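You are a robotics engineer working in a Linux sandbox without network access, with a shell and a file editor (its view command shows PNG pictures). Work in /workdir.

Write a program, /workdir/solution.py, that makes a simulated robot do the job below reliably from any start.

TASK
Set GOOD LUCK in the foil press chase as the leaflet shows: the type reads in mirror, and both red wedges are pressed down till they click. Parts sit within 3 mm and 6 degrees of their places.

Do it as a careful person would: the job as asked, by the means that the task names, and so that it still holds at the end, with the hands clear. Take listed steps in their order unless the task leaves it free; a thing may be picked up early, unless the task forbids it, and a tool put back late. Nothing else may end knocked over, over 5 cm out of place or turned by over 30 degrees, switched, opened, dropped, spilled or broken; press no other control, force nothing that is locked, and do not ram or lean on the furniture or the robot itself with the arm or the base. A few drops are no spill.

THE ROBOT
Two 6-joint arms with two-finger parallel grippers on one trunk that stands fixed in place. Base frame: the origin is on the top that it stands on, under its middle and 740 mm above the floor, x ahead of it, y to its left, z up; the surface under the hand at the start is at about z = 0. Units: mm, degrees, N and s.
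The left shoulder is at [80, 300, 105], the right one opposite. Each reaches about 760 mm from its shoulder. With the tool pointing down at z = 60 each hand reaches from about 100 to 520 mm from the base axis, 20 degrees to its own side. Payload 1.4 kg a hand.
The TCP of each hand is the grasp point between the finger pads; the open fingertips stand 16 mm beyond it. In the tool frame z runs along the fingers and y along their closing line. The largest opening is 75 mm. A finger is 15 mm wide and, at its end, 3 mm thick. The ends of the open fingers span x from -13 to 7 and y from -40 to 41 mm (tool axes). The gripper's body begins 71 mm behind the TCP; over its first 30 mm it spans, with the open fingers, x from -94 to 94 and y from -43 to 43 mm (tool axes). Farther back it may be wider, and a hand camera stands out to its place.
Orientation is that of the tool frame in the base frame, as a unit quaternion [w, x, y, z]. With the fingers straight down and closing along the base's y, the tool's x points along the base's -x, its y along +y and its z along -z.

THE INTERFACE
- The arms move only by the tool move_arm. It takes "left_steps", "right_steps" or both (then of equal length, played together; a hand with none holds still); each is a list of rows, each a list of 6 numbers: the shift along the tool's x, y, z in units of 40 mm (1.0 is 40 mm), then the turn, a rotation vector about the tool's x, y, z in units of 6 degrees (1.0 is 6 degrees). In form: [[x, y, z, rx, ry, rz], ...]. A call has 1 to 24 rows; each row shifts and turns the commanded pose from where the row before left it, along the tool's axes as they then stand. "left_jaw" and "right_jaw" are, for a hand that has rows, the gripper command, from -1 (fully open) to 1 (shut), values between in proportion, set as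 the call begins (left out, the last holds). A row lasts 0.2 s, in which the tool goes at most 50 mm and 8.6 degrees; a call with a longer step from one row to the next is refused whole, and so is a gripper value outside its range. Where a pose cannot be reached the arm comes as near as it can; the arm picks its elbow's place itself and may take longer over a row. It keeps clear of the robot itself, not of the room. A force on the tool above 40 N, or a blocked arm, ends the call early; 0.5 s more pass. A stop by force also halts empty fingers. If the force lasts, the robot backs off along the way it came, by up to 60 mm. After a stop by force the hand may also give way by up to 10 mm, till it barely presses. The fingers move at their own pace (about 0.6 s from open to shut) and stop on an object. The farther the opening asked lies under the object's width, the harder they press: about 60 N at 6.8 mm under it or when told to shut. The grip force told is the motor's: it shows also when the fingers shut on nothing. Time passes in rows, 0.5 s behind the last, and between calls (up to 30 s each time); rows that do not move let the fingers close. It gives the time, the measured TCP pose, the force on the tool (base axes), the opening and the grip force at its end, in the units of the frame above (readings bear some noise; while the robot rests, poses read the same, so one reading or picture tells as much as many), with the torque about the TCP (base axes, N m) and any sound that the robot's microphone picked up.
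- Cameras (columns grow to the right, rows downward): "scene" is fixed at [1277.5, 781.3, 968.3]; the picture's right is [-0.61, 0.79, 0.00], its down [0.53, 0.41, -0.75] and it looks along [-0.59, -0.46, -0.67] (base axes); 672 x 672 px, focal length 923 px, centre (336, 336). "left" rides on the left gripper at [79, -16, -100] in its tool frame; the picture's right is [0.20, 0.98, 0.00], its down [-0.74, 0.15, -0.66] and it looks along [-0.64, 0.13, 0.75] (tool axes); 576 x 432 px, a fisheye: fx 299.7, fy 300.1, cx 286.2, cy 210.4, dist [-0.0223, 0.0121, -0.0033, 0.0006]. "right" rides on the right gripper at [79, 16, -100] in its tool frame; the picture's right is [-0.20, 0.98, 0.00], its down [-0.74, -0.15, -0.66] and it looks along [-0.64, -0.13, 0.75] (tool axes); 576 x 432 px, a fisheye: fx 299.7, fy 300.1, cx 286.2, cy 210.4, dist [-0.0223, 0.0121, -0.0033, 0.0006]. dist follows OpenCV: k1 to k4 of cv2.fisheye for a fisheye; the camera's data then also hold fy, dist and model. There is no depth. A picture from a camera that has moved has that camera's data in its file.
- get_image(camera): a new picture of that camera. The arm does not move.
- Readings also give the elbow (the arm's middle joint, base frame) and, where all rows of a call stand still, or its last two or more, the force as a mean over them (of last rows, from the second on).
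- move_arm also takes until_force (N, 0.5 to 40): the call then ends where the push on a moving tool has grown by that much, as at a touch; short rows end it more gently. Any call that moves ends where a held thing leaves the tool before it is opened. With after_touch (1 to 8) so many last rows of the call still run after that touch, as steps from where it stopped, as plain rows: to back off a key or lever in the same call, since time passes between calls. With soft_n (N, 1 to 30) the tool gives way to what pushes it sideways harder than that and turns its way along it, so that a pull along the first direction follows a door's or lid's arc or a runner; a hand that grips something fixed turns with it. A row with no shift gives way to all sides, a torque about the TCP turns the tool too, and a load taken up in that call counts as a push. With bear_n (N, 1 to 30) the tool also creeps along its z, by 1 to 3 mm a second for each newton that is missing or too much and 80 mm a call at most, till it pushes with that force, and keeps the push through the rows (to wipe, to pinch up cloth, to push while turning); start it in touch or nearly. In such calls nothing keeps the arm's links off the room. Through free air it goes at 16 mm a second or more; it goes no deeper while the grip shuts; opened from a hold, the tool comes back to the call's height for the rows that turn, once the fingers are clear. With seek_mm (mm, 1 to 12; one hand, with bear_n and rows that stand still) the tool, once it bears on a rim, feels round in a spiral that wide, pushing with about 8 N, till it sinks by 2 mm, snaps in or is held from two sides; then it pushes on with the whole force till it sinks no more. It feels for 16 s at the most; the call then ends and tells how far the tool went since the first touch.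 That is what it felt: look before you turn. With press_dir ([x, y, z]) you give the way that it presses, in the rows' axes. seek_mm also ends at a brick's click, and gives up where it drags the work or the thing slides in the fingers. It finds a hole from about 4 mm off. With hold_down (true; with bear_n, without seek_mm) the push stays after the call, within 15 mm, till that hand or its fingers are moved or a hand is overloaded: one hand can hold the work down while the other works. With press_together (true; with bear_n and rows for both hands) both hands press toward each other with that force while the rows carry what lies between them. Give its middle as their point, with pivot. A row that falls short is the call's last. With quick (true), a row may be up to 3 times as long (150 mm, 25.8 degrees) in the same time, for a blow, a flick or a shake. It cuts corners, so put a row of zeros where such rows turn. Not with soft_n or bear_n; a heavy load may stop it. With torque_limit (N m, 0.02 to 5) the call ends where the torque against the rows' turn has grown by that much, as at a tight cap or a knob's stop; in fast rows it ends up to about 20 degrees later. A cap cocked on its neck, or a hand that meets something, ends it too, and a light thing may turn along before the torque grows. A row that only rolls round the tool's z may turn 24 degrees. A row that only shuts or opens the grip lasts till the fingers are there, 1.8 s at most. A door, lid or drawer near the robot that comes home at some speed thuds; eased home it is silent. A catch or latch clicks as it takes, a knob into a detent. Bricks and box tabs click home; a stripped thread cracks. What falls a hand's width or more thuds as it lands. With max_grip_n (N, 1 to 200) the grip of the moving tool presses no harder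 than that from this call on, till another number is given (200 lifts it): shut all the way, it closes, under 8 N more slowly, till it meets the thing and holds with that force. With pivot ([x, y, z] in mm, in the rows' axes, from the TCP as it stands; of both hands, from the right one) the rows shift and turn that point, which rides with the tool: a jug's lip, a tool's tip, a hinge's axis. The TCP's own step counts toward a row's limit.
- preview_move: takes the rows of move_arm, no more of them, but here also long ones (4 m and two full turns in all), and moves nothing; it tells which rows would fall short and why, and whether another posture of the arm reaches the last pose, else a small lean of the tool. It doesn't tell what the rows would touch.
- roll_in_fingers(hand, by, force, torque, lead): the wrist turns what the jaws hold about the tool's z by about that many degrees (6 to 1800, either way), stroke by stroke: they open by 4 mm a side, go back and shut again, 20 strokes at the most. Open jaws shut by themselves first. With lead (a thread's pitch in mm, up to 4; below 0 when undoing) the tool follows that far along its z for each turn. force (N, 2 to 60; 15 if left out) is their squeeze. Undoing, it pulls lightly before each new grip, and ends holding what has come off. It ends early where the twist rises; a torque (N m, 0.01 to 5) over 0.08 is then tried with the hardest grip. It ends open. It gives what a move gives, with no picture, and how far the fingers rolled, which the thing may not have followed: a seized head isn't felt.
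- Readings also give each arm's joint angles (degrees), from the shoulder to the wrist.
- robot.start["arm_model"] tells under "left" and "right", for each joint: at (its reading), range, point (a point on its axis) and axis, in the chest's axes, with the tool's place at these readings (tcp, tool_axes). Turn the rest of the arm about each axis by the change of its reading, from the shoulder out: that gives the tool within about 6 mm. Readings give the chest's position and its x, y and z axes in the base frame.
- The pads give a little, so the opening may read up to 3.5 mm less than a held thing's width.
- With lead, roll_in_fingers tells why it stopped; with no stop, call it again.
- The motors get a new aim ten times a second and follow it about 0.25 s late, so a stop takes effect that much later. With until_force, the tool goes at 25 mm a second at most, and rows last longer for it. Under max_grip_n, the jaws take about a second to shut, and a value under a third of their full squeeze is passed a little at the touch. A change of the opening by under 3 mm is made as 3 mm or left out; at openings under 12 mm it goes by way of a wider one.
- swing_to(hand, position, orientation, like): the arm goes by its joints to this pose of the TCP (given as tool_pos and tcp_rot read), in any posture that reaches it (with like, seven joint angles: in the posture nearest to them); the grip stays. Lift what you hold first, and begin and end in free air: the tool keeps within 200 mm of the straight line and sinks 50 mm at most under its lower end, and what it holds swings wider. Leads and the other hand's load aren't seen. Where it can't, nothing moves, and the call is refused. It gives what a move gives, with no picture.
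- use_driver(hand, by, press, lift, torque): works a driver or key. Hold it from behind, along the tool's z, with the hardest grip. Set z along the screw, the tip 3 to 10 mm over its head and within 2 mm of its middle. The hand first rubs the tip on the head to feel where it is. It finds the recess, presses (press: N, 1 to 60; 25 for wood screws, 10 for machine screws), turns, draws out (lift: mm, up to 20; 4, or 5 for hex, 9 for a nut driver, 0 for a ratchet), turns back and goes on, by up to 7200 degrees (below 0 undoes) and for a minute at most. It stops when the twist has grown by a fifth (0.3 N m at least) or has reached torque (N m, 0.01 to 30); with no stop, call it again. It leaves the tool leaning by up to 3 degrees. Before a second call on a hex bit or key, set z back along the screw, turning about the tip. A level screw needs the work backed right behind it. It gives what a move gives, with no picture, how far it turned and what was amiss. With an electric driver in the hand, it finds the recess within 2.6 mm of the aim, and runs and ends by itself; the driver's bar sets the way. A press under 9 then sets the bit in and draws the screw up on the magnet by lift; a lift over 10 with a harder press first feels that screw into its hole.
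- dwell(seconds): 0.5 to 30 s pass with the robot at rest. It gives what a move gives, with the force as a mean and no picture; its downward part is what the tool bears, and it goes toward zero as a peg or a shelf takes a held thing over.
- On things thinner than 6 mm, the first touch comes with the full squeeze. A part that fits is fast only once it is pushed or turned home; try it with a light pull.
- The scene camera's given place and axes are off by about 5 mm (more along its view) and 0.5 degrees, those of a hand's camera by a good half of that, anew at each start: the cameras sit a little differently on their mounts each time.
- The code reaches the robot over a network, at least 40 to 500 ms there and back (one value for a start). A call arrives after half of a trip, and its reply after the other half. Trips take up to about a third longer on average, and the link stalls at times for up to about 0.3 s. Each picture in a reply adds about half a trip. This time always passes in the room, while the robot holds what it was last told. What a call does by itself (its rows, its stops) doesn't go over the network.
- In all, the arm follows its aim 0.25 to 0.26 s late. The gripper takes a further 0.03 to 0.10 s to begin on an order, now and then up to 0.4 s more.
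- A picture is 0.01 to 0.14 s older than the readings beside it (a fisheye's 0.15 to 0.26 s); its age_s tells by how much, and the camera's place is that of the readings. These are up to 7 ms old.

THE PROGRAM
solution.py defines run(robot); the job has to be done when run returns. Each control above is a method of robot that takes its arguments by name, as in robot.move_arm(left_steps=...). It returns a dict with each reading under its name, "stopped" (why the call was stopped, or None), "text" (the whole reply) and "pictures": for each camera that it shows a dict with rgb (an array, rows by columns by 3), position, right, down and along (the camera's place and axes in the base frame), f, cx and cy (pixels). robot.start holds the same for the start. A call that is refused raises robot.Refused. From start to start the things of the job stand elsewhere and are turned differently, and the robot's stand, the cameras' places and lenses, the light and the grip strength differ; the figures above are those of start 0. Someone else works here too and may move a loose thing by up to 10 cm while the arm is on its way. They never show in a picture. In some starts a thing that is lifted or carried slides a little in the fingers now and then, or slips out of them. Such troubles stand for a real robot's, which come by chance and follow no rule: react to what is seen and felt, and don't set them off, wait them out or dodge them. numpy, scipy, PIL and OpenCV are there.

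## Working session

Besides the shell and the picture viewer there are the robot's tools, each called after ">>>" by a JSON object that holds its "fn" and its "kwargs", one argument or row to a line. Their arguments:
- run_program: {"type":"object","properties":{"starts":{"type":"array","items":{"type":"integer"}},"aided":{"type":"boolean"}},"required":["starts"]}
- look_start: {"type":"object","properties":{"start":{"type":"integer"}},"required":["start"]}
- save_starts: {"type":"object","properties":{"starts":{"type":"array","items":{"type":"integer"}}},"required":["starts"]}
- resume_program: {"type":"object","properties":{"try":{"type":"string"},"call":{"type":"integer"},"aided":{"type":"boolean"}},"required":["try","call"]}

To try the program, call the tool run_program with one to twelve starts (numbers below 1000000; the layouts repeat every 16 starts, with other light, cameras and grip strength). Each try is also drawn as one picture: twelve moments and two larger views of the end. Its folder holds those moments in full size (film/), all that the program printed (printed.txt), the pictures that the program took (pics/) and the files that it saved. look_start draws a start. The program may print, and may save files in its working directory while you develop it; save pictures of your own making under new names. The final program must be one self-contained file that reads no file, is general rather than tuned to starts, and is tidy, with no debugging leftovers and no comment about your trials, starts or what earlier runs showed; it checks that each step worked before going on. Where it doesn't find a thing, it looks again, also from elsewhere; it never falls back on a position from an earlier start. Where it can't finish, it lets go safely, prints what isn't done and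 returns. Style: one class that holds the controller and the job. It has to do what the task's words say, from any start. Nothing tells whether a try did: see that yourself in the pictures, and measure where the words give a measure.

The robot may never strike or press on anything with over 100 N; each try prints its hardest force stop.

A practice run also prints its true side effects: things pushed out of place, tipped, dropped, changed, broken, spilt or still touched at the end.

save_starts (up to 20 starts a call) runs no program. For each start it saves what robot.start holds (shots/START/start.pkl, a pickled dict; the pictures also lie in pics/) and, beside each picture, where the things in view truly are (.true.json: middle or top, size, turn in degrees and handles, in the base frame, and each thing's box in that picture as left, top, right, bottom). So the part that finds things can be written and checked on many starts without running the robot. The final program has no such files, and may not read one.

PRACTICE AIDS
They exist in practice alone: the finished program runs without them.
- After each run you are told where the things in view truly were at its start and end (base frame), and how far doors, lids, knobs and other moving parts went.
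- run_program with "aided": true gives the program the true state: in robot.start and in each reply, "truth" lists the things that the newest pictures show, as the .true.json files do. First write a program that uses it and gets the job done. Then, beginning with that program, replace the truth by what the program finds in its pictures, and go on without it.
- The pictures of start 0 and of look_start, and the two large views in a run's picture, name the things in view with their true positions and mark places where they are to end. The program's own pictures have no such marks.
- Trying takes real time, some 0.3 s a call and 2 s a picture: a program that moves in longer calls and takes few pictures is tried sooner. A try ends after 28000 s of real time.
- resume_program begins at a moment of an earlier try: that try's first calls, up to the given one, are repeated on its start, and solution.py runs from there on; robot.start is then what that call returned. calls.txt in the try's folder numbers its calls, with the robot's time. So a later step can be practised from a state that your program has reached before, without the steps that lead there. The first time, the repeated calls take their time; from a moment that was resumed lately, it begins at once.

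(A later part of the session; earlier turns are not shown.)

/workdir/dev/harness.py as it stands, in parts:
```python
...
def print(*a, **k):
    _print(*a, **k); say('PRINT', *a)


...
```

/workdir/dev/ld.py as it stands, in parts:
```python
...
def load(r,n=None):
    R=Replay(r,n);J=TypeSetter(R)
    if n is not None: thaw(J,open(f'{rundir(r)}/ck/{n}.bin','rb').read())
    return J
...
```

View /workdir/runs/043_start164/pics/628_right.png

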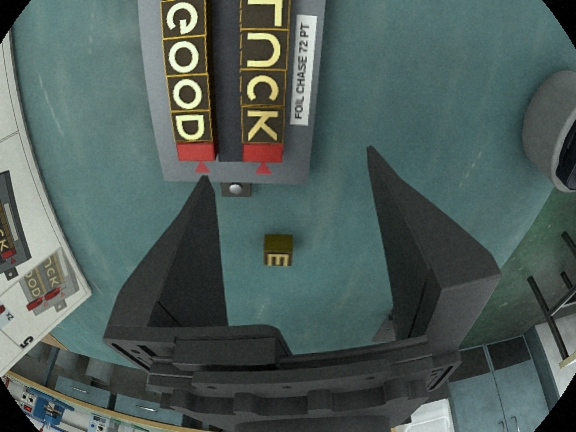

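```bash
cd /workdir && cat src/d_vision.py src/d_vision2.py
```

```text
# ---------------------------------------------------------------- pictures


def make_view(picture):
    """A picture with its lens, and the camera's pose as it was read."""
    pose = shift(*picture["position"])
    pose[:3, :3] = Rotation.from_matrix(np.c_[picture["right"], picture["down"], picture["along"]]).as_matrix()
    view = Record(image=picture["rgb"].astype(np.float32), pose=pose, bend=picture.get("dist"), blockers=[],
                  focal=np.array([picture["f"], picture.get("fy", picture["f"])]),
                  centre=np.array([picture["cx"], picture["cy"]]) - 0.5)
    view.clear = np.zeros(view.image.shape[:2], np.uint8)
    view.clear[2:-2, 2:-2] = 1
    if view.bend is not None:
        rows, columns = np.indices(view.clear.shape)
        view.clear[np.hypot(columns - view.centre[0], rows - view.centre[1]) > 1.02 * view.focal[0]] = 0
    return view


def project(view, points):
    """The pixels of points that are given in the camera's frame."""
    if view.bend is None:
        return points[..., :2] / np.maximum(points[..., 2:], 1) * view.focal + view.centre
    radius = np.hypot(points[..., 0], points[..., 1]) + 1e-9
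    angle = np.arctan2(radius, points[..., 2])
    bent = angle * np.polyval(np.r_[view.bend[::-1], 1], np.minimum(angle, 1.5) ** 2)
    return points[..., :2] * (bent / radius)[..., None] * view.focal + view.centre


def sight_lines(view, pixels):
    """The directions, in the camera's frame, in which pixels look."""
    flat = (np.asarray(pixels, float) - view.centre) / view.focal
    if view.bend is None:
        return unit(np.concatenate([flat, np.ones_like(flat[..., :1])], -1))
    bent = angle = np.linalg.norm(flat, axis=-1, keepdims=True)
    for _ in range(4):
        angle = bent / np.polyval(np.r_[view.bend[::-1], 1], angle ** 2)
    return np.concatenate([unit(flat) * np.sin(angle), np.cos(angle)], -1)


def pixels_of(view, pose, points):
    return project(view, carry(invert(view.pose) @ pose, points))


def ground_point(view, pixel, height):
    way = view.pose[:3, :3] @ sight_lines(view, pixel)
    return view.pose[:3, 3] + way * (height - view.pose[2, 3]) / min(way[2], -1e-3)


def sample(image, pixels, mode=cv2.INTER_CUBIC):
    grid = pixels.reshape(len(pixels), -1, 2).astype(np.float32)
    return cv2.remap(image, grid, None, mode).reshape(pixels.shape[:-1] + image.shape[2:])


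def silhouette(view, pose, solids, grow=0):
    """The mask of the pixels that solids cover."""
    mask = np.zeros(view.clear.shape, np.uint8)
    shares = np.linspace(0, 1, 7)[:, None, None, None]
    for body in solids:
        points = (shares * body.corners[:, None] + (1 - shares) * body.corners).reshape(-1, 3)
        points = carry(invert(view.pose) @ pose, points)
        pixels = project(view, points[points[:, 2] > 1]).clip(-3000, 3000)
        if len(pixels) > 2:
            cv2.fillConvexPoly(mask, cv2.convexHull(pixels.round().astype(np.int32)), 1)
    return cv2.dilate(mask, np.ones((2 * grow + 1,) * 2, np.uint8))


def is_hidden(eye, points, solids, margin):
    """Whether the lines from the eye to the points pass through solids grown by the margin."""
    hidden = np.zeros(len(points), bool)
    for body in solids:
        room = margin - body.planes[:, 3] - body.planes[:, :3] @ eye
        rate = (points - eye) @ body.planes[:, :3].T + 1e-9
        enter = np.where(rate < 0, room / rate, 0).max(1)
        hidden |= np.maximum(enter, 0) < np.minimum(np.where(rate > 0, room / rate, 1).min(1), 1)
    return hidden


def is_shaded(view, pose, shape, depth=90):
    """Whether a part is close under the camera's own gripper."""
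    x, y, z = carry(invert(view.blockers[-1][0]) @ pose, shape.middle)
    return np.bool(view.bend is not None and -90 < x < 25 and abs(y) < 45 and z < depth)


def visible_edges(view, shape, pose, others=()):
    """The edge samples that the view shows: points, pixels, normals in the picture, channels."""
    rows = shape.edges if is_upright(pose) else getattr(shape, "toppled", shape.edges)
    points, ways, left, right, outline, crease = rows.transpose(1, 0, 2)
    eye = carry(invert(pose), view.pose[:3, 3])
    sight = unit(eye - points)
    on_left, on_right = (left * sight).sum(1), (right * sight).sum(1)
    both = np.minimum(on_left, on_right) > 0.1
    single = on_left * on_right < 0
    channels = crease * both[:, None] + outline * (single * np.sign(on_left))[:, None]
    if shape.kind == "spacer":           # its top is bright unless it mirrors the gripper; its sides barely show
        top = 1.0 * (left @ pose[2, :3] > 0.7) - (right @ pose[2, :3] > 0.7)
        channels = np.where(((top != 0) & (both | ~is_shaded(view, pose, shape)))[:, None], top[:, None] * LIGHT,
                            channels * is_shaded(view, pose, shape))
    shown = channels.any(1)
    if shape.kind == "chase":
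        shown &= ~is_hidden(eye, points, shape.solids, -0.05)
    for other_pose, solids in list(others) + ([] if shape.kind == "fingers" else view.blockers):
        back = invert(other_pose)
        shown &= ~is_hidden(carry(back, view.pose[:3, 3]), carry(back @ pose, points), solids, 0.7)
    pixels = pixels_of(view, pose, points)
    shown &= sample(view.clear, pixels[None], cv2.INTER_NEAREST)[0] > 0
    along = unit(pixels_of(view, pose, points + 0.3 * ways) - pixels)[shown]
    return Record(points=points[shown], pixels=pixels[shown], normals=along[:, ::-1] * [1, -1],
                  channels=channels[shown], either=np.abs(channels[shown, 0]) == ANY[0],
                  share=shown.sum() / max(1, channels.any(1).sum()))


def contrast(edges, across):
    """How well colour steps (edge, ..., colour) across the edges agree with their channels."""
    step = np.einsum("e...c,ec->e...", across, edges.channels.astype(np.float32))
    step[edges.either] = np.sqrt(np.square(across[edges.either]).mean(-1))
    return step


def search(view, shape, poses, radius, others=(), stride=1):
    """Slides each pose's edges over the picture. Returns (score, pose) pairs, the best first."""
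    if not hasattr(view, "slope"):
        smooth = cv2.GaussianBlur(view.image, (0, 0), 1.0)
        view.slope = [cv2.Sobel(smooth, -1, *order) / 4 * view.clear[..., None] for order in ((1, 0), (0, 1))]
    steps = np.arange(-(radius // stride), radius // stride + 1) * stride
    offsets = np.stack(np.meshgrid(steps, steps), -1).reshape(-1, 2)
    found = []
    for pose in poses:
        edges = visible_edges(view, shape, pose, others)
        if len(edges.points) < 8:
            continue
        spots = edges.pixels[:, None] + offsets
        by_x, by_y = (sample(slope, spots, cv2.INTER_LINEAR) for slope in view.slope)
        x, y = edges.normals.T[..., None, None].astype(np.float32)
        step, skew = contrast(edges, by_x * x + by_y * y), contrast(edges, by_x * y - by_y * x) ** 2
        votes = (step * np.abs(step) - skew * edges.either[:, None]) / (step ** 2 + skew + 25)
        scores = votes.sum(0) / (len(step) + 10)
        middle = carry(pose, shape.middle)
        pixel = pixels_of(view, pose, shape.middle) + offsets[scores.argmax()]
        if shape.kind == "fingers" or middle[2] > 14 and shape.kind != "chase" or view.pose[2, 3] < 80:
            eye = view.pose[:3, 3]
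            moved = eye + view.pose[:3, :3] @ sight_lines(view, pixel) * np.linalg.norm(middle - eye)
        else:
            moved = ground_point(view, pixel, middle[2])
        found.append((scores.max(), shift(*moved - middle) @ pose))
    return sorted(found, key=lambda hit: -hit[0])


def find_edges(view, edges, reach):
    """Looks across each edge sample for its step. Returns the offsets and whether there is one."""
    steps = np.arange(-reach - 1, reach + 1.01, 0.5)
    along = edges.normals[:, ::-1] * [-1, 1]
    spots = (edges.pixels[:, None, None] + edges.normals[:, None, None] * steps[:, None, None]
             + along[:, None, None] * np.array([-1.5, -0.5, 0.5, 1.5])[:, None])
    profile = sample(view.image, spots).mean(2)
    rise = contrast(edges, profile[:, 2:] - profile[:, :-2])
    before, here, after = rise[:, :-2], rise[:, 1:-1], rise[:, 2:]
    worth = here * np.exp(-(steps[2:-2] / reach) ** 2) * (here >= np.maximum(before, after))
    best = np.arange(len(rise)), worth.argmax(1)
    fine = (before - after)[best] / (2 * (before - 2 * here + after)[best] - 1e-9)
    offsets = steps[2:-2][best[1]] + 0.5 * fine.clip(-1, 1)
    inside = sample(view.clear, (edges.pixels + edges.normals * offsets[:, None])[None], cv2.INTER_NEAREST)[0] > 0
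    return offsets, (worth.max(1) > 3) & inside


def refine(view, shape, pose, spread, prior=None, axes=np.eye(4), others=(), reaches=(4, 3, 2, 2)):
    """Fits a pose to the picture's edges. It may leave the prior by about `spread`: three shifts
    along the given axes and three turns round them, through the shape's middle."""
    prior = pose if prior is None else prior
    pivot = shift(*carry(prior, shape.middle) - axes[:3, 3]) @ axes
    back = invert(pivot) @ prior
    state = untwist(invert(pivot) @ pose @ invert(back))
    firmness = np.diag(1 / np.square(spread))
    for reach in reaches:
        edges = visible_edges(view, shape, pose, others)
        if len(edges.points) < 8:
            return None
        offsets, seen = find_edges(view, edges, reach)

        def misses(at):
            return ((pixels_of(view, pivot @ twist(at) @ back, edges.points) - edges.pixels)
                    * edges.normals).sum(1) - offsets

        for _ in range(3):
            miss, jacobian = slopes(misses, state)
            weights = seen / (1 + (miss / (reach / 5)) ** 2) / 0.7 ** 2
            normal = jacobian.T @ (jacobian * weights[:, None]) + firmness
            state = state - np.linalg.solve(normal, jacobian.T @ (weights * miss) + firmness @ state)
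        pose = pivot @ twist(state) @ back
    agree = seen & (np.abs(misses(state)) < 0.7)
    return Record(pose=pose, covariance=np.linalg.inv(normal), quality=agree.mean(), count=agree.sum(),
                  share=edges.share)

def cover_balls(view, balls):
    """Takes what the balls hide out of the view."""
    points = carry(invert(view.pose), balls[:, :3])
    for point, radius in zip(points, balls[:, 3]):
        if point[2] > 0 and np.linalg.norm(point) > radius:
            size = np.linalg.norm(project(view, point + radius * unit(np.cross(point, X))) - project(view, point))
            cv2.circle(view.clear, project(view, point).clip(-3000, 3000).astype(int), int(1.1 * size) + 2, 0, -1)


def tints(view):
    return np.log(cv2.GaussianBlur(view.image, (0, 0), 0.8) + 12)


def find_fixture(view, shape):
    """Looks all over the bench for the chase or the leaflet. Returns the best fit, if it is good."""
    step, yaw_step = shape.grain
    places = np.stack(np.meshgrid(np.arange(120, 760, step), np.arange(-480, 480, step), 0), -1).reshape(-1, 3)
    image, guesses = np.dstack([tints(view), view.clear]).astype(np.float32), []
    for yaw in range(0, 360, yaw_step):
        points = places[:, None] + carry(turn(Z, yaw), shape.pairs[:, :2].reshape(-1, 3))
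        colours = sample(image, pixels_of(view, np.eye(4), points), cv2.INTER_NEAREST)
        first, second = colours[:, ::2], colours[:, 1::2]
        agree = ((first - second)[..., :3] * shape.pairs[:, 2]).sum(-1).clip(-1, 1)
        shown = first[..., 3] * second[..., 3]
        scores = (agree * shown).mean(1) / np.sqrt(shown.mean(1) + 0.05)
        guesses.append((scores.max(), shift(*places[scores.argmax()]) @ turn(Z, yaw)))
    poses = [pose @ turn(Z, share * yaw_step) for _, pose in sorted(guesses, key=lambda guess: -guess[0])[:8]
             for share in (-0.6, -0.4, -0.2, 0, 0.2, 0.4, 0.6)]
    fits = [refine(view, shape, pose, (20, 20, 12, 1, 1, 5), reaches=(6, 4, 3, 2))
            for _, pose in search(view, shape, poses, 20, stride=2)[:4]]
    best = max(filter(None, fits), key=lambda fit: fit.count, default=None)
    return best if best and best.quality > 0.62 and best.count > 45 else None


def in_range(view, points):
    """Whether parts at these points would be near enough, and seen steeply enough, to be told."""
    return np.linalg.norm(points - view.pose[:3, 3], axis=-1) < min(380, 2.3 * (view.pose[2, 3] - 12))


def is_close(view, point):
    """Whether a part at this point is seen so well that it can't be mistaken."""
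    return np.linalg.norm(point - view.pose[:3, 3]) < min(290, 1.6 * (view.pose[2, 3] - 12))


def find_spots(view, covers, chase=None):
    """Patches on the bench, or else on the chase, with the colour of a part, as (kind, point) pairs."""
    step = 2.5
    ground = np.stack(np.meshgrid(*(view.pose[:2, 3:] + np.arange(-380, 380, step)), 12), -1)[:, :, 0]
    pixels = pixels_of(view, np.eye(4), ground)
    clear = view.clear & (silhouette(view, *chase) if chase else 1)
    for pose, solids in view.blockers + covers:
        clear &= 1 - silhouette(view, pose, solids, 3)
    shown = (sample(clear, pixels, cv2.INTER_NEAREST) > 0) & (np.linalg.norm(ground - view.pose[:3, 3], axis=-1) < 460)
    if shown.sum() < 500:
        return []
    tint = sample(tints(view), pixels, cv2.INTER_LINEAR) @ np.c_[RED / 0.7, WARM / 0.7, LIGHT]
    bench = np.median(tint[shown & (tint[..., 0] <= np.percentile(tint[shown, 0], 60))], axis=0)
    tint = np.where(shown[..., None], tint - bench, 0)
    around = (cv2.medianBlur((128 + 100 * tint).clip(0, 255).astype(np.uint8), 35) - 128.0) / 100
    red, warm, light = np.moveaxis(tint - around, -1, 0)
    wedge = red > 0.65
    brass = (warm > 0.5) & (cv2.dilate(wedge.astype(np.uint8), np.ones((5, 5))) == 0)
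    grey = (red > (-0.2 if chase else 0.06)) & (cv2.dilate((wedge | brass).astype(np.uint8), np.ones((7, 7))) == 0)
    spots = []
    for kind, mask, size, fill in (("wedge", wedge, 9, 0.3), ("type", brass, 11, 0.4),
                                   ("spacer", grey & (light > 0.2), 9, 0.2), ("bar", grey & (light < -0.3), 41, 0.09)):
        share = cv2.GaussianBlur(cv2.blur(np.float32(mask & shown), (size, size)), (0, 0), size / 6)
        peaks = (share == cv2.dilate(share, np.ones((size + 2, size + 2)))) & (share > fill)
        for point in ground[peaks & (around[..., 0] < 0.12) & in_range(view, ground)]:
            if all(np.linalg.norm(point - other) > step * size for name, other in spots if name == kind):
                spots.append((kind, point))
    return spots


def match_letters(view, pose, slack):
    """Compares the face of a block at about this pose with every letter: (score, name, pose), the best first."""
    half = np.array(PATTERNS["O"].shape[::-1]) // 2 + round(slack / GRAIN)
    points = np.stack(np.meshgrid(*[np.arange(-n, n + 1) * GRAIN for n in half], FACE), -1)[:, :, 0]
    patch = sample(view.image, pixels_of(view, pose, points), cv2.INTER_LINEAR) @ np.float32(GOLD)
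    found = []
    for name, pattern in PATTERNS.items():
        _, score, _, spot = cv2.minMaxLoc(cv2.matchTemplate(patch, pattern, cv2.TM_CCOEFF_NORMED))
        found.append((score, name, pose @ shift(*(np.array(spot) - round(slack / GRAIN)) * GRAIN)))
    return sorted(found, key=lambda hit: -hit[0])


# How far a good fit may still be off: as a share of its range, and in three shifts and three turns.
FIT_ERRORS = {"chase": (0.001, [0.1] * 3 + [0.08] * 3), "leaflet": (0.01, [2] * 3 + [0.7] * 3),
              "bar": (0.03, [0.7] * 3 + [3, 3, 0.5]), "small": (0.015, [0.4] * 3 + [3, 3, 1])}


def pixel_size(view, point):
    return np.linalg.norm(point - view.pose[:3, 3]) / view.focal[0]


def best_fit(view, shape, poses, slack, spread, others, prior=None, tries=3, axes=np.eye(4), least=0.45, test=bool):
    """Searches within `slack` mm of the poses, and fits the most promising ones. None if none fits."""
    radius = int(np.clip(slack / pixel_size(view, carry(poses[0], shape.middle)), 2, 70))
    fits = []
    for _, pose in search(view, shape, poses, radius, others, stride=1 + (radius > 14))[:tries]:
        fit = refine(view, shape, pose, spread, prior, axes, others,
                     reaches=(7, 5, 3, 2, 2) if radius > 30 else (3, 2, 2))
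        if fit and test(fit):
            fit.score = max([score for score, _ in search(view, shape, [fit.pose], 0, others)], default=0)
            fit.worth = fit.score + fit.quality
            fits.append(fit)
    fit = max(fits, key=lambda fit: fit.worth, default=None)
    least *= 0.7 if shape.kind == "spacer" and is_shaded(view, poses[0], shape) else 1
    return fit if fit and fit.quality > 0.5 and fit.score > least else None


def likelier(fit, rival):
    """A fit, unless its rival is plainly better."""
    return rival if rival and (not fit or rival.worth > fit.worth + 0.15) else fit


def reads_as(view, name, pose):
    """Whether the block at this pose bears this letter, this way up."""
    score, best, angle = max((*match_letters(view, pose @ turn(Z, angle), 1.6)[0][:2], angle)
                             for angle in (0, 90, 180, 270))
    return best == name and score > 0.6 and (angle == 0 or name == "O")


def is_blank(view, shape, pose):
    """Whether the top of a block at this pose is plain brass, without a letter."""
    flat = FACES[place_of(shape, pose)[0]]
    spots = np.array([(x, y, 0.5) for x, y in product(np.linspace(-0.3, 0.3, 7), repeat=2)]) @ flat[:3, :3] * shape.size
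    light = sample(view.image, pixels_of(view, pose, spots + shape.middle)[None], cv2.INTER_LINEAR)[0] @ LIGHT
    return light.std() < 0.2 * light.mean()


def read_side(view, name, pose, on_bench, others):
    """Looks for its letter on each side of a block that the view shows. Returns the fit that has it there, or None."""
    shape = SHAPES[name]
    poses = [pose @ about(shape.middle, face @ turn(Z, yaw)) for face in FACES for yaw in (0, 90, 180, 270)]
    hits = [match_letters(view, turned, 3)[0] for turned in poses
            if turned[:3, 2] @ unit(view.pose[:3, 3] - turned[:3, 3]) > 0.3]
    least = max([0.6] + [score - 0.08 for score, _, _ in hits])
    poses, spread = [turned for score, letter, turned in hits if letter == name and score > least], (3,) * 6
    if on_bench:
        poses, spread = [lying(shape, *place_of(shape, turned)) for turned in poses], (3, 3, 0.7, 0.5, 0.5, 3)
    return best_fit(view, shape, poses, 2.5, spread, others, tries=4, least=0.35) if poses else None


def resting_poses(shape, point):
    """The poses in which a part can lie on the bench at a point, but for those that look alike."""
    ways = {"bar": [(0, 180, 3)], "spacer": [(0, 180, 12), (1, 180, 12), (3, 180, 12)],
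            "wedge": [(0, 180, 12), (1, 360, 12), (3, 360, 12), (5, 180, 12)],
            "type": [(0, 360, 9), (1, 180, 12), (3, 180, 12), (5, 180, 12)]}[shape.kind]
    return [lying(shape, face, np.r_[point[:2], yaw]) for face, span, step in ways for yaw in range(0, span, step)]


def fit_fallen(view, name, point, others):
    """Fits a part that has fallen at a spot: any way up and, near other things, also on them or tipped against them."""
    def is_likely(fit):
        points = carry(fit.pose, shape.edges[:, 0])
        if abs(min(distance(points, others), points[:, 2].min())) > 3.5 or fit.share < 0.5:
            return False
        if name not in TYPE:
            return True
        return reads_as(view, name, fit.pose) if is_upright(fit.pose) else is_blank(view, shape, fit.pose)

    shape = SHAPES[name]
    poses, slack = resting_poses(shape, point), 28 if shape.kind == "bar" else 12
    flat = best_fit(view, shape, poses, slack, (10, 10, 1, 0.5, 0.5, 10), others, tries=8, test=is_likely)
    if distance(point[None], others) > shape.size.max() / 2 + 15:
        return flat
    pitches = (-8, -4, 0, 4, 8) if shape.kind == "bar" else (-30, -15, 0, 15, 30, 45)
    rolls = (-25, 25) if shape.kind == "bar" else (-30, -15, 15, 30, 45)
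    middles = [ground_point(view, pixels_of(view, np.eye(4), point), height) for height in (13, 28)]
    poses = [shift(*middle) @ turn(Z, place[2]) @ turn(axis, angle) @ FACES[face] @ shift(*-shape.middle)
             for face, place in (place_of(shape, pose) for pose in poses)
             for axis, angles in ((Y, pitches), (X, rolls)) for angle in angles for middle in middles]
    return likelier(flat, best_fit(view, shape, poses, slack, (8, 8, 6, 8, 8, 8), others, tries=16, test=is_likely))


def recognise(view, kind, point, others):
    """Finds out what lies at a spot on the bench. Returns its name and its fit, or None."""
    spread = (10, 10, 5, 1, 1, 10)
    if kind != "type":
        fit = best_fit(view, SHAPES[kind], resting_poses(SHAPES[kind], point), 28 if kind == "bar" else 12, spread,
                       others, tries=6)
        return fit and (kind, fit)
    hits = sorted((match_letters(view, shift(*point[:2]) @ turn(Z, yaw), 9)[0] for yaw in range(0, 360, 10)),
                  key=lambda hit: -hit[0])
    for name in dict.fromkeys(name for score, name, _ in hits[:6] if score > 0.5):
        pose = next(pose for _, other, pose in hits if other == name)
        poses = [pose @ turn(Z, yaw) for yaw in (range(0, 180, 6) if name == "O" else range(-12, 13, 6))]
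        fit = best_fit(view, SHAPES[name], poses, 2.5, spread, others, tries=6 if name == "O" else 2)
        if fit and reads_as(view, name, fit.pose):
            return name, fit
    return None
```

```bash
cd /workdir; cat dev/build.py; cat dev/py; cat dev/x13.py; cat dev/sum.sh dev/tr.sh dev/ed.py; ls dev | head -100
```

```text
"""build.py [final] | [exp=FILE] [ck=RUN/ck/N.bin]"""
import sys,glob,base64,os
a=dict(x.split('=') if '=' in x else (x,1) for x in sys.argv[1:])
s=''
for f in sorted(glob.glob('/workdir/src/[a-z]_*.py')):
    t=open(f).read().strip('\n')
    s+=('' if not s else '\n' if t[0]==' ' else '\n\n')+t+'\n'
if 'final' not in a:
    s+=open('/workdir/dev/harness.py').read()
    if 'exp' in a: s+='\n\n'+open(a['exp']).read()
    if 'ck' in a: s+=f"\nSTATE={base64.b64encode(open(a['ck'],'rb').read())!r}\nSTATE_CALL={int(os.path.basename(a['ck'])[:-4])}\n"
    else: s+='\nSTATE=None\n'
open('/workdir/solution.py','w').write(s);compile(s,'solution.py','exec');print(len(s.splitlines()),'lines')
#!/bin/bash
# runs a script with ld.py loaded, output capped
f=$1; shift; (echo "exec(open('/workdir/dev/ld.py').read())"; cat $f) > /tmp/_run_$$.py
python /tmp/_run_$$.py "$@" > /tmp/_out_$$.txt 2> /tmp/_err_$$.txt; cut -c1-${W:-200} /tmp/_out_$$.txt | ${T:-head} -n ${N:-60}; tail -n 6 /tmp/_err_$$.txt | cut -c1-200; rm -f /tmp/_run_$$.py /tmp/_out_$$.txt /tmp/_err_$$.txt
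def experiment(J):
    J.find_fixtures()
    J.survey(J.has_all, J.middle_of(J.chase), pictures=24)
#!/bin/bash
for d in /workdir/runs/$1*; do echo -n "$(basename $d | cut -d_ -f2): "; grep -E '> enter|< enter|!! the|WIDE|raised|STOPPED|> lock|> drag|DROP|> inspect|< check|> put_aside|> set_down|< grip False|PRINT|Error' $d/trace.txt | sed -E 's/.*> enter <([a-zA-Z]+)>.*/ \1/; s/.*< enter True.*/+/; s/.*< enter False.*/-/; s/^\[([0-9]+)\] !! the (.*) slipped.*/[\1 SLIP \2]/; s/.*! set_part raised.*//; s/^\[([0-9]+)\] ! (\S+) raised (.*)/[\1 \2: \3]/; s/.*held (\S+) .*WIDE/[WIDE \1]/; s/.*STOPPED.*held thing.*//; s/ *\[([0-9]+)\] STOPPED.*/[\1 STOP]/; s/.*> lock.*/!/; s/.*> drag.*/(drag)/; s/^\[([0-9]+)\] DROP.*//; s/.*> inspect.*/i/; s/.*< check (\w+).*/ check=\1/; s/.*> put_aside.*/(aside)/; s/.*> set_down.*/./; s/^\[([0-9]+)\] < grip False.*/(\1 nogrip)/; s/PRINT GOOD.*/ OK/' | tr -d '\n' | cut -c1-${W:-700}; echo; done
#!/bin/bash
# tr.sh [run-prefix] [grep-pattern] : trace without the map dump, at most $N lines
d=$(ls -d /workdir/runs/${1}* | tail -1); echo $d; grep -v -E '^    \S+ (bench|chase) [0-9]|^    (left|right|chase) \[|checkpoint' $d/trace.txt | grep -E "${2:-.}" | cut -c1-${W:-170} | ${T:-head} -n ${N:-70}
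def sub(f,a,b):
    f='/workdir/'+f;s=open(f).read();assert s.count(a)==1,(f,a,s.count(a));open(f,'w').write(s.replace(a,b))
W12.pkl
build.py
cam.py
dbg.py
ed.py
exbase.py
final_041.py
final_043.py
fing.py
fit0.py
harness.py
ims.pkl
kdata.pkl
kfit.py
kfit2.py
kfit3.py
kin.py
ld.py
lib.py
m0.png
m1.png
m2.png
m3.png
mkck.py
mont.py
p3.py
parts.py
parts007.pkl
parts2.py
poses004.pkl
py
raw.py
selfc.py
selfc2.py
selfc3.py
show.py
side.py
src_ctx10a
src_ctx7a
src_ctx9a
src_ctx9b
sum.sh
t_a.py
t_b.py
t_bar.py
t_c.py
t_f.py
t_face.py
t_fall.py
t_fix.py
t_flip.py
t_hard.py
t_held.py
t_held2.py
t_k.py
t_k2.py
t_k3.py
t_k4.py
t_k5.py
t_k6.py
t_l.py
t_l2.py
t_leaf.py
t_look.py
t_nip.py
t_nip2.py
t_plan.py
t_reach.py
t_reg.py
t_s.py
t_scene.py
t_sp.py
t_w.py
t_w2.py
t_w3.py
t_w4.py
t_way.py
t_way2.py
t_way3.py
t_x.py
t_y.py
tr.sh
tune.py
tune2.py
v.py
watch.py
x1.py
x10.py
x11.py
x12.py
x13.py
x2.py
x3.py
x4.py
x5.py
x6.py
x7.py
x8.py
x9.py
```

```bash
cd /workdir && cat dev/ld.py dev/harness.py | cut -c1-220; cat dev/t_nip2.py | cut -c1-200; cat dev/t_reach.py | cut -c1-200
```

```text
import sys,glob,pickle,time
sys.path.insert(0,'/workdir/dev')
from mont import mont
open('/tmp/all.py','w').write(''.join(open(f).read() for f in sorted(glob.glob('/workdir/src/[a-z]_*.py'))));exec(compile(open('/tmp/all.py').read(),'/tmp/all.py','exec'))
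_src=dict(globals())
exec(compile(open('/workdir/dev/harness.py').read(),'/workdir/dev/harness.py','exec'))
TRACE_FILE='/dev/stdout';DBG='/tmp/dbg'
print=_print
def say(*a,**k): print(*a)
def checkpoint(J): pass
def rundir(r): return sorted(glob.glob(f'/workdir/runs/{r}*'))[-1]
def unstrip(r):
    r=dict(r);r['pictures']={c:{**p,'rgb':cv2.imdecode(p['rgb'],1)} for c,p in r.get('pictures',{}).items()};return r
class Replay:
    class Refused(Exception): pass
    def __init__(s,r,n=None):
        s.log=pickle.load(open(rundir(r)+'/log.pkl','rb'));s.start=unstrip(s.log[0][2])
        cks=[int(f.split('/')[-1][:-4]) for f in glob.glob(rundir(r)+'/ck/*.bin')]
        src=open(rundir(r)+'/solution.py').read()
        s.base=int(src.split('STATE_CALL=')[-1]) if 'STATE_CALL=' in src else 0
        s.n=s.base if n is None else n
    def at(s,n): return s.log[n-s.base]
    def __getattr__(s,name):
        def call(**k):
            s.n+=1;nm,kk,r=s.at(s.n)
            assert nm==name,(s.n,nm,name)
            return unstrip(r)
        return call
def load(r,n=None):
    R=Replay(r,n);J=TypeSetter(R)
    if n is not None: thaw(J,open(f'{rundir(r)}/ck/{n}.bin','rb').read())
    return J
def goto(J,n):
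    """takes the readings of the last move before call n"""
    k=n-1
    while J.robot.at(k)[0] in ('get_image','preview_move'): k-=1
    J.take_reply(J.robot.at(k)[2]);J.robot.n=n-1
    for h in SIDE: J.jaw[h]=J.reply[h+'_opening']

def looks(r):
    """yields (n, J, hand, args) with J as it was before each look"""
    global SAVE_LOOKS
    SAVE_LOOKS=False
    R=Replay(r);J=TypeSetter(R)
    for n,(blob,hand,a) in pickle.load(open(rundir(r)+'/looks.pkl','rb')).items():
        thaw(J,blob);R.n=n-1;R.log[n-R.base]
        yield n,J,hand,[(J.parts[x[0]] if x else None) if isinstance(x,list) else x for x in a]


# ======== development harness (not part of the final program)
import pickle, os, time, traceback, base64, zlib, sys
np.set_printoptions(precision=2, suppress=True, linewidth=200)
TRACE = []
LOOKS = {}
SAVE_LOOKS = True


_print = print
def print(*a, **k):
    _print(*a, **k); say('PRINT', *a)


def say(*a, **k):
    TRACE.append(' '.join(map(str, a)))
    with open(TRACE_FILE, 'a') as f: f.write(TRACE[-1] + '\n')


TRACE_FILE = 'trace.txt'


class Logged:
    def __init__(s, robot):
        s.r, s.log, s.n, s.truth = robot, [], 0, None
        s.Refused = robot.Refused
        s.start = robot.start
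        s.truth = robot.start.get('truth')
        s.log.append(('start', {}, s.strip(robot.start)))

    def strip(s, r):
        r = dict(r)
        r['pictures'] = {c: {**p, 'rgb': cv2.imencode('.png', p['rgb'])[1]} for c, p in r.get('pictures', {}).items()}
        return r

    def __getattr__(s, name):
        def call(**k):
            s.n += 1
            try:
                r = getattr(s.r, name)(**k)
            except s.Refused as e:
                s.log.append((name, k, ('refused', str(e)))); say('REFUSED', e); raise
            s.log.append((name, k, s.strip(r)))
            if r.get('truth'): s.truth = r['truth']
            if name == 'preview_move':
                if 'short' in r['text']: say(f'  [{s.n}] preview', r['text'][:110])
            elif name != 'get_image':
                if r.get('stopped'): say(f'  [{s.n}] STOPPED', r['stopped'])
                for key in r:
                    if 'sound' in key or 'heard' in key: say(f'  [{s.n}]', key, r[key])
            return r
        return call


def overlay(J, view, tag=''):
    im = view.image.astype(np.uint8)[..., ::-1].copy()
    im = cv2.resize(im, None, fx=2, fy=2, interpolation=cv2.INTER_CUBIC)
    for t in J.parts + [J.chase, J.leaflet]:
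        if t:
            for a in visible_edges(view, t.shape, J.pose_of(t)).pixels:
                cv2.circle(im, tuple(np.round(((a + .5) * 2 - .5) * 16).astype(int)), 14,
                           (255, 255, 0) if t.seen is view else (0, 0, 255), -1, cv2.LINE_AA, 4)
    cv2.putText(im, f'{J.robot.n} {tag}', (3, 22), 0, .8, (0, 255, 255), 2)
    os.makedirs(DBG, exist_ok=True)
    cv2.imwrite(f'{DBG}/{J.robot.n:04d}.jpg', im, [cv2.IMWRITE_JPEG_QUALITY, 85])


def describe(a):
    if isinstance(a, Record):
        if hasattr(a, 'shape'): return f'<{a.name}>'
        if hasattr(a, 'stroke'): return f'<{a.hand} nip {a.grasp[:3, 3].round()} z {a.grasp[:3, 2].round(2)} skew {a.skew:.0f} stroke {a.stroke.round()}>'
        if hasattr(a, 'grasp'): return f'<{a.hand} lean {np.degrees(np.arctan2(-a.grasp[2,0], -a.grasp[2,2])):.0f} seats {a.seats} n {a.count} skew {a.skew} goal {a.goal[:2,3].round()}>'
        return '<rec>'
    if isinstance(a, np.ndarray) and a.shape == (4, 4): return f'{a[:3,3].round(1)}h{heading(a[:,0]):.0f}'
    if callable(a): return "fn"
    if isinstance(a, (list, tuple)): return " ".join(map(describe, a))
    return str(a)[:60]


def traced(name):
    old = getattr(TypeSetter, name, None)
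    if not old: return
    def new(J, *a, **k):
        t0 = time.process_time()
        say(f"[{J.robot.n}] {J.reply['clock']:.0f}s > {name}", *map(describe, a), flush=True)
        try:
            r = old(J, *a, **k)
        except Exception as e:
            if type(e) in (RuntimeError, LookupError): say(f'[{J.robot.n}] ! {name} raised', e); raise
            say(f'[{J.robot.n}] ! {name} raised Error', traceback.format_exc()[-900:]); raise
        if r is not None or name == 'plan': say(f'[{J.robot.n}] < {name}', describe(r), f'cpu {time.process_time() - t0:.1f}')
        return r
    setattr(TypeSetter, name, new)


_look = TypeSetter.look
def look(J, hand, *a, **k):
    old = list(J.parts)
    if SAVE_LOOKS: LOOKS[J.robot.n + 1] = (freeze(J), hand, [[i for i, p in enumerate(J.parts) if p is x] if isinstance(x, Record) else x for x in a])
    t0 = time.process_time()
    v = _look(J, hand, *a, **k)
    isin = lambda p, l: any(p is o for o in l)
    new = [(p.name, p.face, *J.middle_of(p)[:2].round().astype(int).tolist()) for p in J.parts if not isin(p, old)]
    gone = [p.name for p in old if not isin(p, J.parts)]
    say(f'  [{J.robot.n}] look {hand}', describe(J.tool(hand)), 'C' if J.chase.seen is v else '-', 'L' if J.leaflet and J.leaflet.seen is v else '-',
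          ' '.join(p.name + {'bench': '', 'chase': '*'}.get(p.where, '^') for p in J.parts if p.seen is v and isin(p, old)), f'NEW {new}' if new else '', f'GONE {gone}' if gone else '', f'{time.process_time() - t0:.1f}s'
    overlay(J, v)
    return v
TypeSetter.look = look
for _n in ('find_fixtures', 'survey', 'plan', 'grip', 'plan_drag', 'set_down', 'insert', 'set_part', 'lock', 'check', 'verify', 'let_go', 'drag', 'put_aside', 'recover', 'inspect', 'add_part_no', 'drive_no', 'enter', 'ad
DBG = 'dbg'


def show_map(J):
    for p in J.parts: say('   ', p.name, p.where, p.face, J.middle_of(p).round(1), round(heading(J.pose_of(p)[:, 0]), 1))
    say('    chase', J.state[J.chase.slots], 'leaflet', J.leaflet and J.state[J.leaflet.slots])
    for h in SIDE: say('   ', h, J.errors(h))


def freeze(J):
    d = dict(vars(J)); d.pop('robot'); d.pop('mishaps'); d['stands'] = []
    d['views'] = {c: Record(**{k: x for k, x in vars(v).items() if k in ('bend', 'focal', 'centre', 'camera')}) for c, v in J.views.items()}
    import copy
    d = copy.copy(d); memo = {}
    def cp(t):
        if t is None: return None
        if id(t) not in memo: memo[id(t)] = Record(**{**vars(t), 'seen': None, 'shape': None})
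        return memo[id(t)]
    d['parts'] = [cp(p) for p in J.parts]; d['chase'] = cp(J.chase); d['leaflet'] = cp(J.leaflet)
    d['held'] = {h: cp(p) for h, p in J.held.items()}
    d['reply'] = {k: x for k, x in J.reply.items() if k != 'pictures'}
    return zlib.compress(pickle.dumps(d), 1)


def thaw(J, blob):
    vars(J).update(pickle.loads(zlib.decompress(blob)))
    for k in ('swings', 'dead_ends', 'forbidden'): vars(J).setdefault(k, {h: [] for h in SIDE})
    for p in J.parts: p.shape = SHAPES[p.name]; p.clicked = getattr(p, 'clicked', False); p.sure = getattr(p, 'sure', True)
    J.chase.shape = CHASE; J.chase.sure = True
    if J.leaflet: J.leaflet.shape = LEAFLET; J.leaflet.sure = True


def checkpoint(J):
    os.makedirs('ck', exist_ok=True)
    open(f'ck/{J.robot.n}.bin', 'wb').write(freeze(J)); say(f'[{J.robot.n}] checkpoint')


_lead = TypeSetter.lead
def lead(J, part, *a, **k):
    r = _lead(J, part, *a, **k); h = part.where; seat = J.dev_seat
    if np.linalg.norm(J.offset(part, seat)[:3]) < 25: say(f'    [{J.robot.n}] stage', part.name, 'at', J.offset(part, seat).round(1), 'F', (J.pose_of(J.chase)[:3, :3].T @ J.reply[h + '_wrist_force']).round(1), 'open', J.
    return r
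TypeSetter.lead = lead
_send = TypeSetter.send
def send(J, *a, **k):
    try: return _send(J, *a, **k)
    except RuntimeError as e: say(f'[{J.robot.n}] !!', e); raise
TypeSetter.send = send
_set_part = TypeSetter.set_part
def set_part(J, *a):
    if J.is_set(a[1]): return
    checkpoint(J); J.dev_seat = a[1]
    r = _set_part(J, *a)
    for p in J.parts:
        if p.seat is a[1] or p.seat is not None and (p.seat == a[1]).all(): say(f'[{J.robot.n}] SEATED', p.name, J.offset(p, p.seat).round(1))
    return r
TypeSetter.set_part = set_part
_held = TypeSetter.find_held
def find_held(J, view, *a):
    p = J.held[view.camera]; g = p.grip; r = _held(J, view, *a)
    if p.where in SIDE: say('    held', p.name, p.seen is view, untwist(about(-PAD * Z, p.local @ invert(g))).round(1), 'WIDE' * (g is not p.grip))
    return r
TypeSetter.find_held = find_held


def experiment(J):
    J.do_job()


def run(robot):
    R = Logged(robot)
    J = TypeSetter(R)
    try:
        if STATE:
            thaw(J, base64.b64decode(STATE)); R.n = STATE_CALL
        experiment(J)
    except Exception:
        say(traceback.format_exc()); print(traceback.format_exc()[-600:])
    finally:
        try: show_map(J)
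        except Exception: pass
        pickle.dump(R.log, open('log.pkl', 'wb')); pickle.dump(LOOKS, open('looks.pkl', 'wb'))


_fit_fallen = fit_fallen
def fit_fallen(view, name, point, others):
    t0 = time.process_time(); f = _fit_fallen(view, name, point, others); shape = SHAPES[name]
    say('    fallen?', point[:2].round(), f and (carry(f.pose, shape.middle).round(1), 'up', f.pose[2, :3].round(2), 'face', place_of(shape, f.pose)[0], round(float(f.score), 2), round(f.quality, 2)), f'{time.process_tim
    return f
_read_side = read_side
def read_side(view, name, pose, *a):
    f = _read_side(view, name, pose, *a)
    if f: say('    read_side', f and (carry(f.pose, SHAPES[name].middle).round(1), 'letter towards', f.pose[:3, 2].round(2), round(float(f.score), 2), round(f.quality, 2)))
    return f
out=pickle.load(open(rundir('032')+'/prev.pkl','rb'))
good=[o for o in out if 'fall short' not in o[4]];print(len(out),len(good))
f=lambda o:print(round(o[0],1),(o[1]*[1,1,14,11,35,35,55]).round(0)[2:],o[2].round(0),o[3][1].round(),(re.findall(r'row [\d, ]+ \(.*?short by [\d.]+',o[4]) or [''])[0][-60:])
for o in good[:14]: f(o)
print()
for o in [o for o in out if 'fall short' in o[4]][:10]: f(o)
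for n,J,hand,a in looks('037_start102'): pass
part=J.loose('spacer')[0];seat=SEATS[2][1]
print(J.middle_of(part),part.face,J.dead_ends,J.swings,J.barred)
g=list_grasps('spacer')
costs=J.hold_costs(J.pose_of(part)[None],g,g.on_face[0],1.5).reshape(2,-1)
for s,h in enumerate(SIDE):
    room=J.room(h,part,parked=True);res=[]
    for i in np.nonzero(np.isfinite(costs[s]))[0]:
        tool=J.pose_of(part)@g.poses[i];balls=hand_balls(h,g.widths[i]+GAPE);w=[]
        for ht in (0,12,LIFT):
            j=joints_to_read(h,above(tool,ht),J.errors(h));fr=true_frames(h,j,J.errors(h));b=arm_balls(fr,balls)[1:]
            depths=(room.planes[..., :3] @ b[:, :3].T + room.planes[..., 3:]).max(1) - b[:, 3]
            apart = np.linalg.norm(b[:, None, :3] - room.balls[:, :3], axis=-1) - b[:, 3:] - room.balls[:, 3]
            d=depths[1:]
            w.append((round(min(J.clearance_at(h,j,balls,room),9),1),ht,'solid',round(d.min(),1),[int(x) for x in np.unravel_index(d.argmin(),d.shape)],'arm',round(apart.min(),1),[int(x) for x in np.u
        res.append(min(w))
    print(h,len(res))
    for r in sorted(res,reverse=True)[:5]: print('  ',str(r).replace('np.float64',''))
```

```bash
cd /workdir && cat runs/043_start171/printed.txt | cut -c1-250 | head -30; sed -n '78,125p' runs/043_start171/calls.txt | cut -c1-200; ls runs/043_start171/pics | tr '\n' ' ' | cut -c1-1500; df -h /workdir | tail -1
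```

```text
Trouble with the spacer: it is out of reach.
Trouble with the spacer: it is out of reach.
Trouble with the spacer: it is out of reach.
Trouble with the spacer: it is out of reach.
Trouble with the spacer: it is out of reach.
Trouble with the spacer: it is out of reach.
Stopped: the spacer: it is out of reach
Not done: spacer, G, O, O, D, L, U, C, K, wedge, wedge
78 121.7 s move_arm
79 123.7 s move_arm
80 126.1 s move_arm
81 127.4 s move_arm
82 127.6 s get_image
83 132.3 s move_arm
84 133.5 s move_arm
85 133.7 s get_image
86 136.2 s move_arm
87 136.4 s get_image
88 137.6 s move_arm
89 139.7 s move_arm
90 141.8 s move_arm
91 144.0 s move_arm
92 145.1 s move_arm
93 145.3 s get_image
94 169.1 s move_arm
000_left.json 000_left.png 000_right.json 000_right.png 000_scene.json 000_scene.png 001_left.json 001_left.png 002_right.json 002_right.png 003_scene.json 003_scene.png 007_right.json 007_right.png 010_right.json 010_right.png 012_right.json 012_right.png 015_right.json 015_right.png 018_right.json 018_right.png 024_right.json 024_right.png 026_right.json 026_right.png 029_right.json 029_right.png 035_right.json 035_right.png 037_right.json 037_right.png 051_right.json 051_right.png 055_right.json 055_right.png 057_right.json 057_right.png 062_right.json 062_right.png 067_right.json 067_right.png 069_right.json 069_right.png 083_right.json 083_right.png 088_right.json 088_right.png 091_right.json 091_right.png 094_right.json 094_right.png 101_right.json 101_right.png 105_right.json 105_right.png 107_right.json 107_right.png 114_right.json 114_right.png 
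/dev/vda        252G  5.1G   77G   7% /
```

```bash
cd /workdir && sed -n '55,94p' runs/043_start171/calls.txt | tr '\n' ';'; python - <<'E'
import cv2,numpy as np,json
ims=[]
for n in ('083','088','091','094','101','105','107','114'):
    im=cv2.imread(f'runs/043_start171/pics/{n}_right.png');j=json.load(open(f'runs/043_start171/pics/{n}_right.json'))
    cv2.putText(im,n+' '+str(np.round(j['position'])),(5,20),0,.6,(0,255,255),2);ims.append(cv2.resize(im,None,fx=.8,fy=.8))
    print(n,np.round(j['position']),np.round(j['along'],2))
cv2.imwrite('dev/m0.png',np.vstack([np.hstack(ims[:4]),np.hstack(ims[4:])]))
E
```

```text
55 89.5 s move_arm;56 89.7 s get_image;57 90.9 s move_arm;58 92.8 s move_arm;59 95.7 s move_arm;60 97.9 s move_arm;61 99.6 s move_arm;62 102.9 s move_arm;63 105.2 s move_arm;64 106.3 s move_arm;65 107.3 s move_arm;66 109.2 s move_arm;67 109.5 s get_image;68 110.8 s preview_move;69 113.3 s move_arm;70 114.2 s move_arm;71 114.4 s get_image;72 116.8 s move_arm;73 117.0 s get_image;74 118.2 s move_arm;75 119.2 s move_arm;76 119.4 s get_image;77 120.6 s move_arm;78 121.7 s move_arm;79 123.7 s move_arm;80 126.1 s move_arm;81 127.4 s move_arm;82 127.6 s get_image;83 132.3 s move_arm;84 133.5 s move_arm;85 133.7 s get_image;86 136.2 s move_arm;87 136.4 s get_image;88 137.6 s move_arm;89 139.7 s move_arm;90 141.8 s move_arm;91 144.0 s move_arm;92 145.1 s move_arm;93 145.3 s get_image;94 169.1 s move_arm;083 [355. -74. 158.] [ 0.76 -0.11 -0.64]
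088 [ 517. -116.   76.] [ 0.94  0.35 -0.02]
091 [ 540. -107.   37.] [ 0.94  0.35 -0.02]
094 [ 539. -107.   35.] [ 0.94  0.34 -0.03]
101 [ 547. -215.  168.] [ 0.8   0.59 -0.11]
105 [ 589. -148.   72.] [0.75 0.65 0.09]
107 [ 611. -126.   31.] [0.75 0.65 0.09]
114 [ 548. -212.  169.] [ 0.79  0.6  -0.1 ]
```

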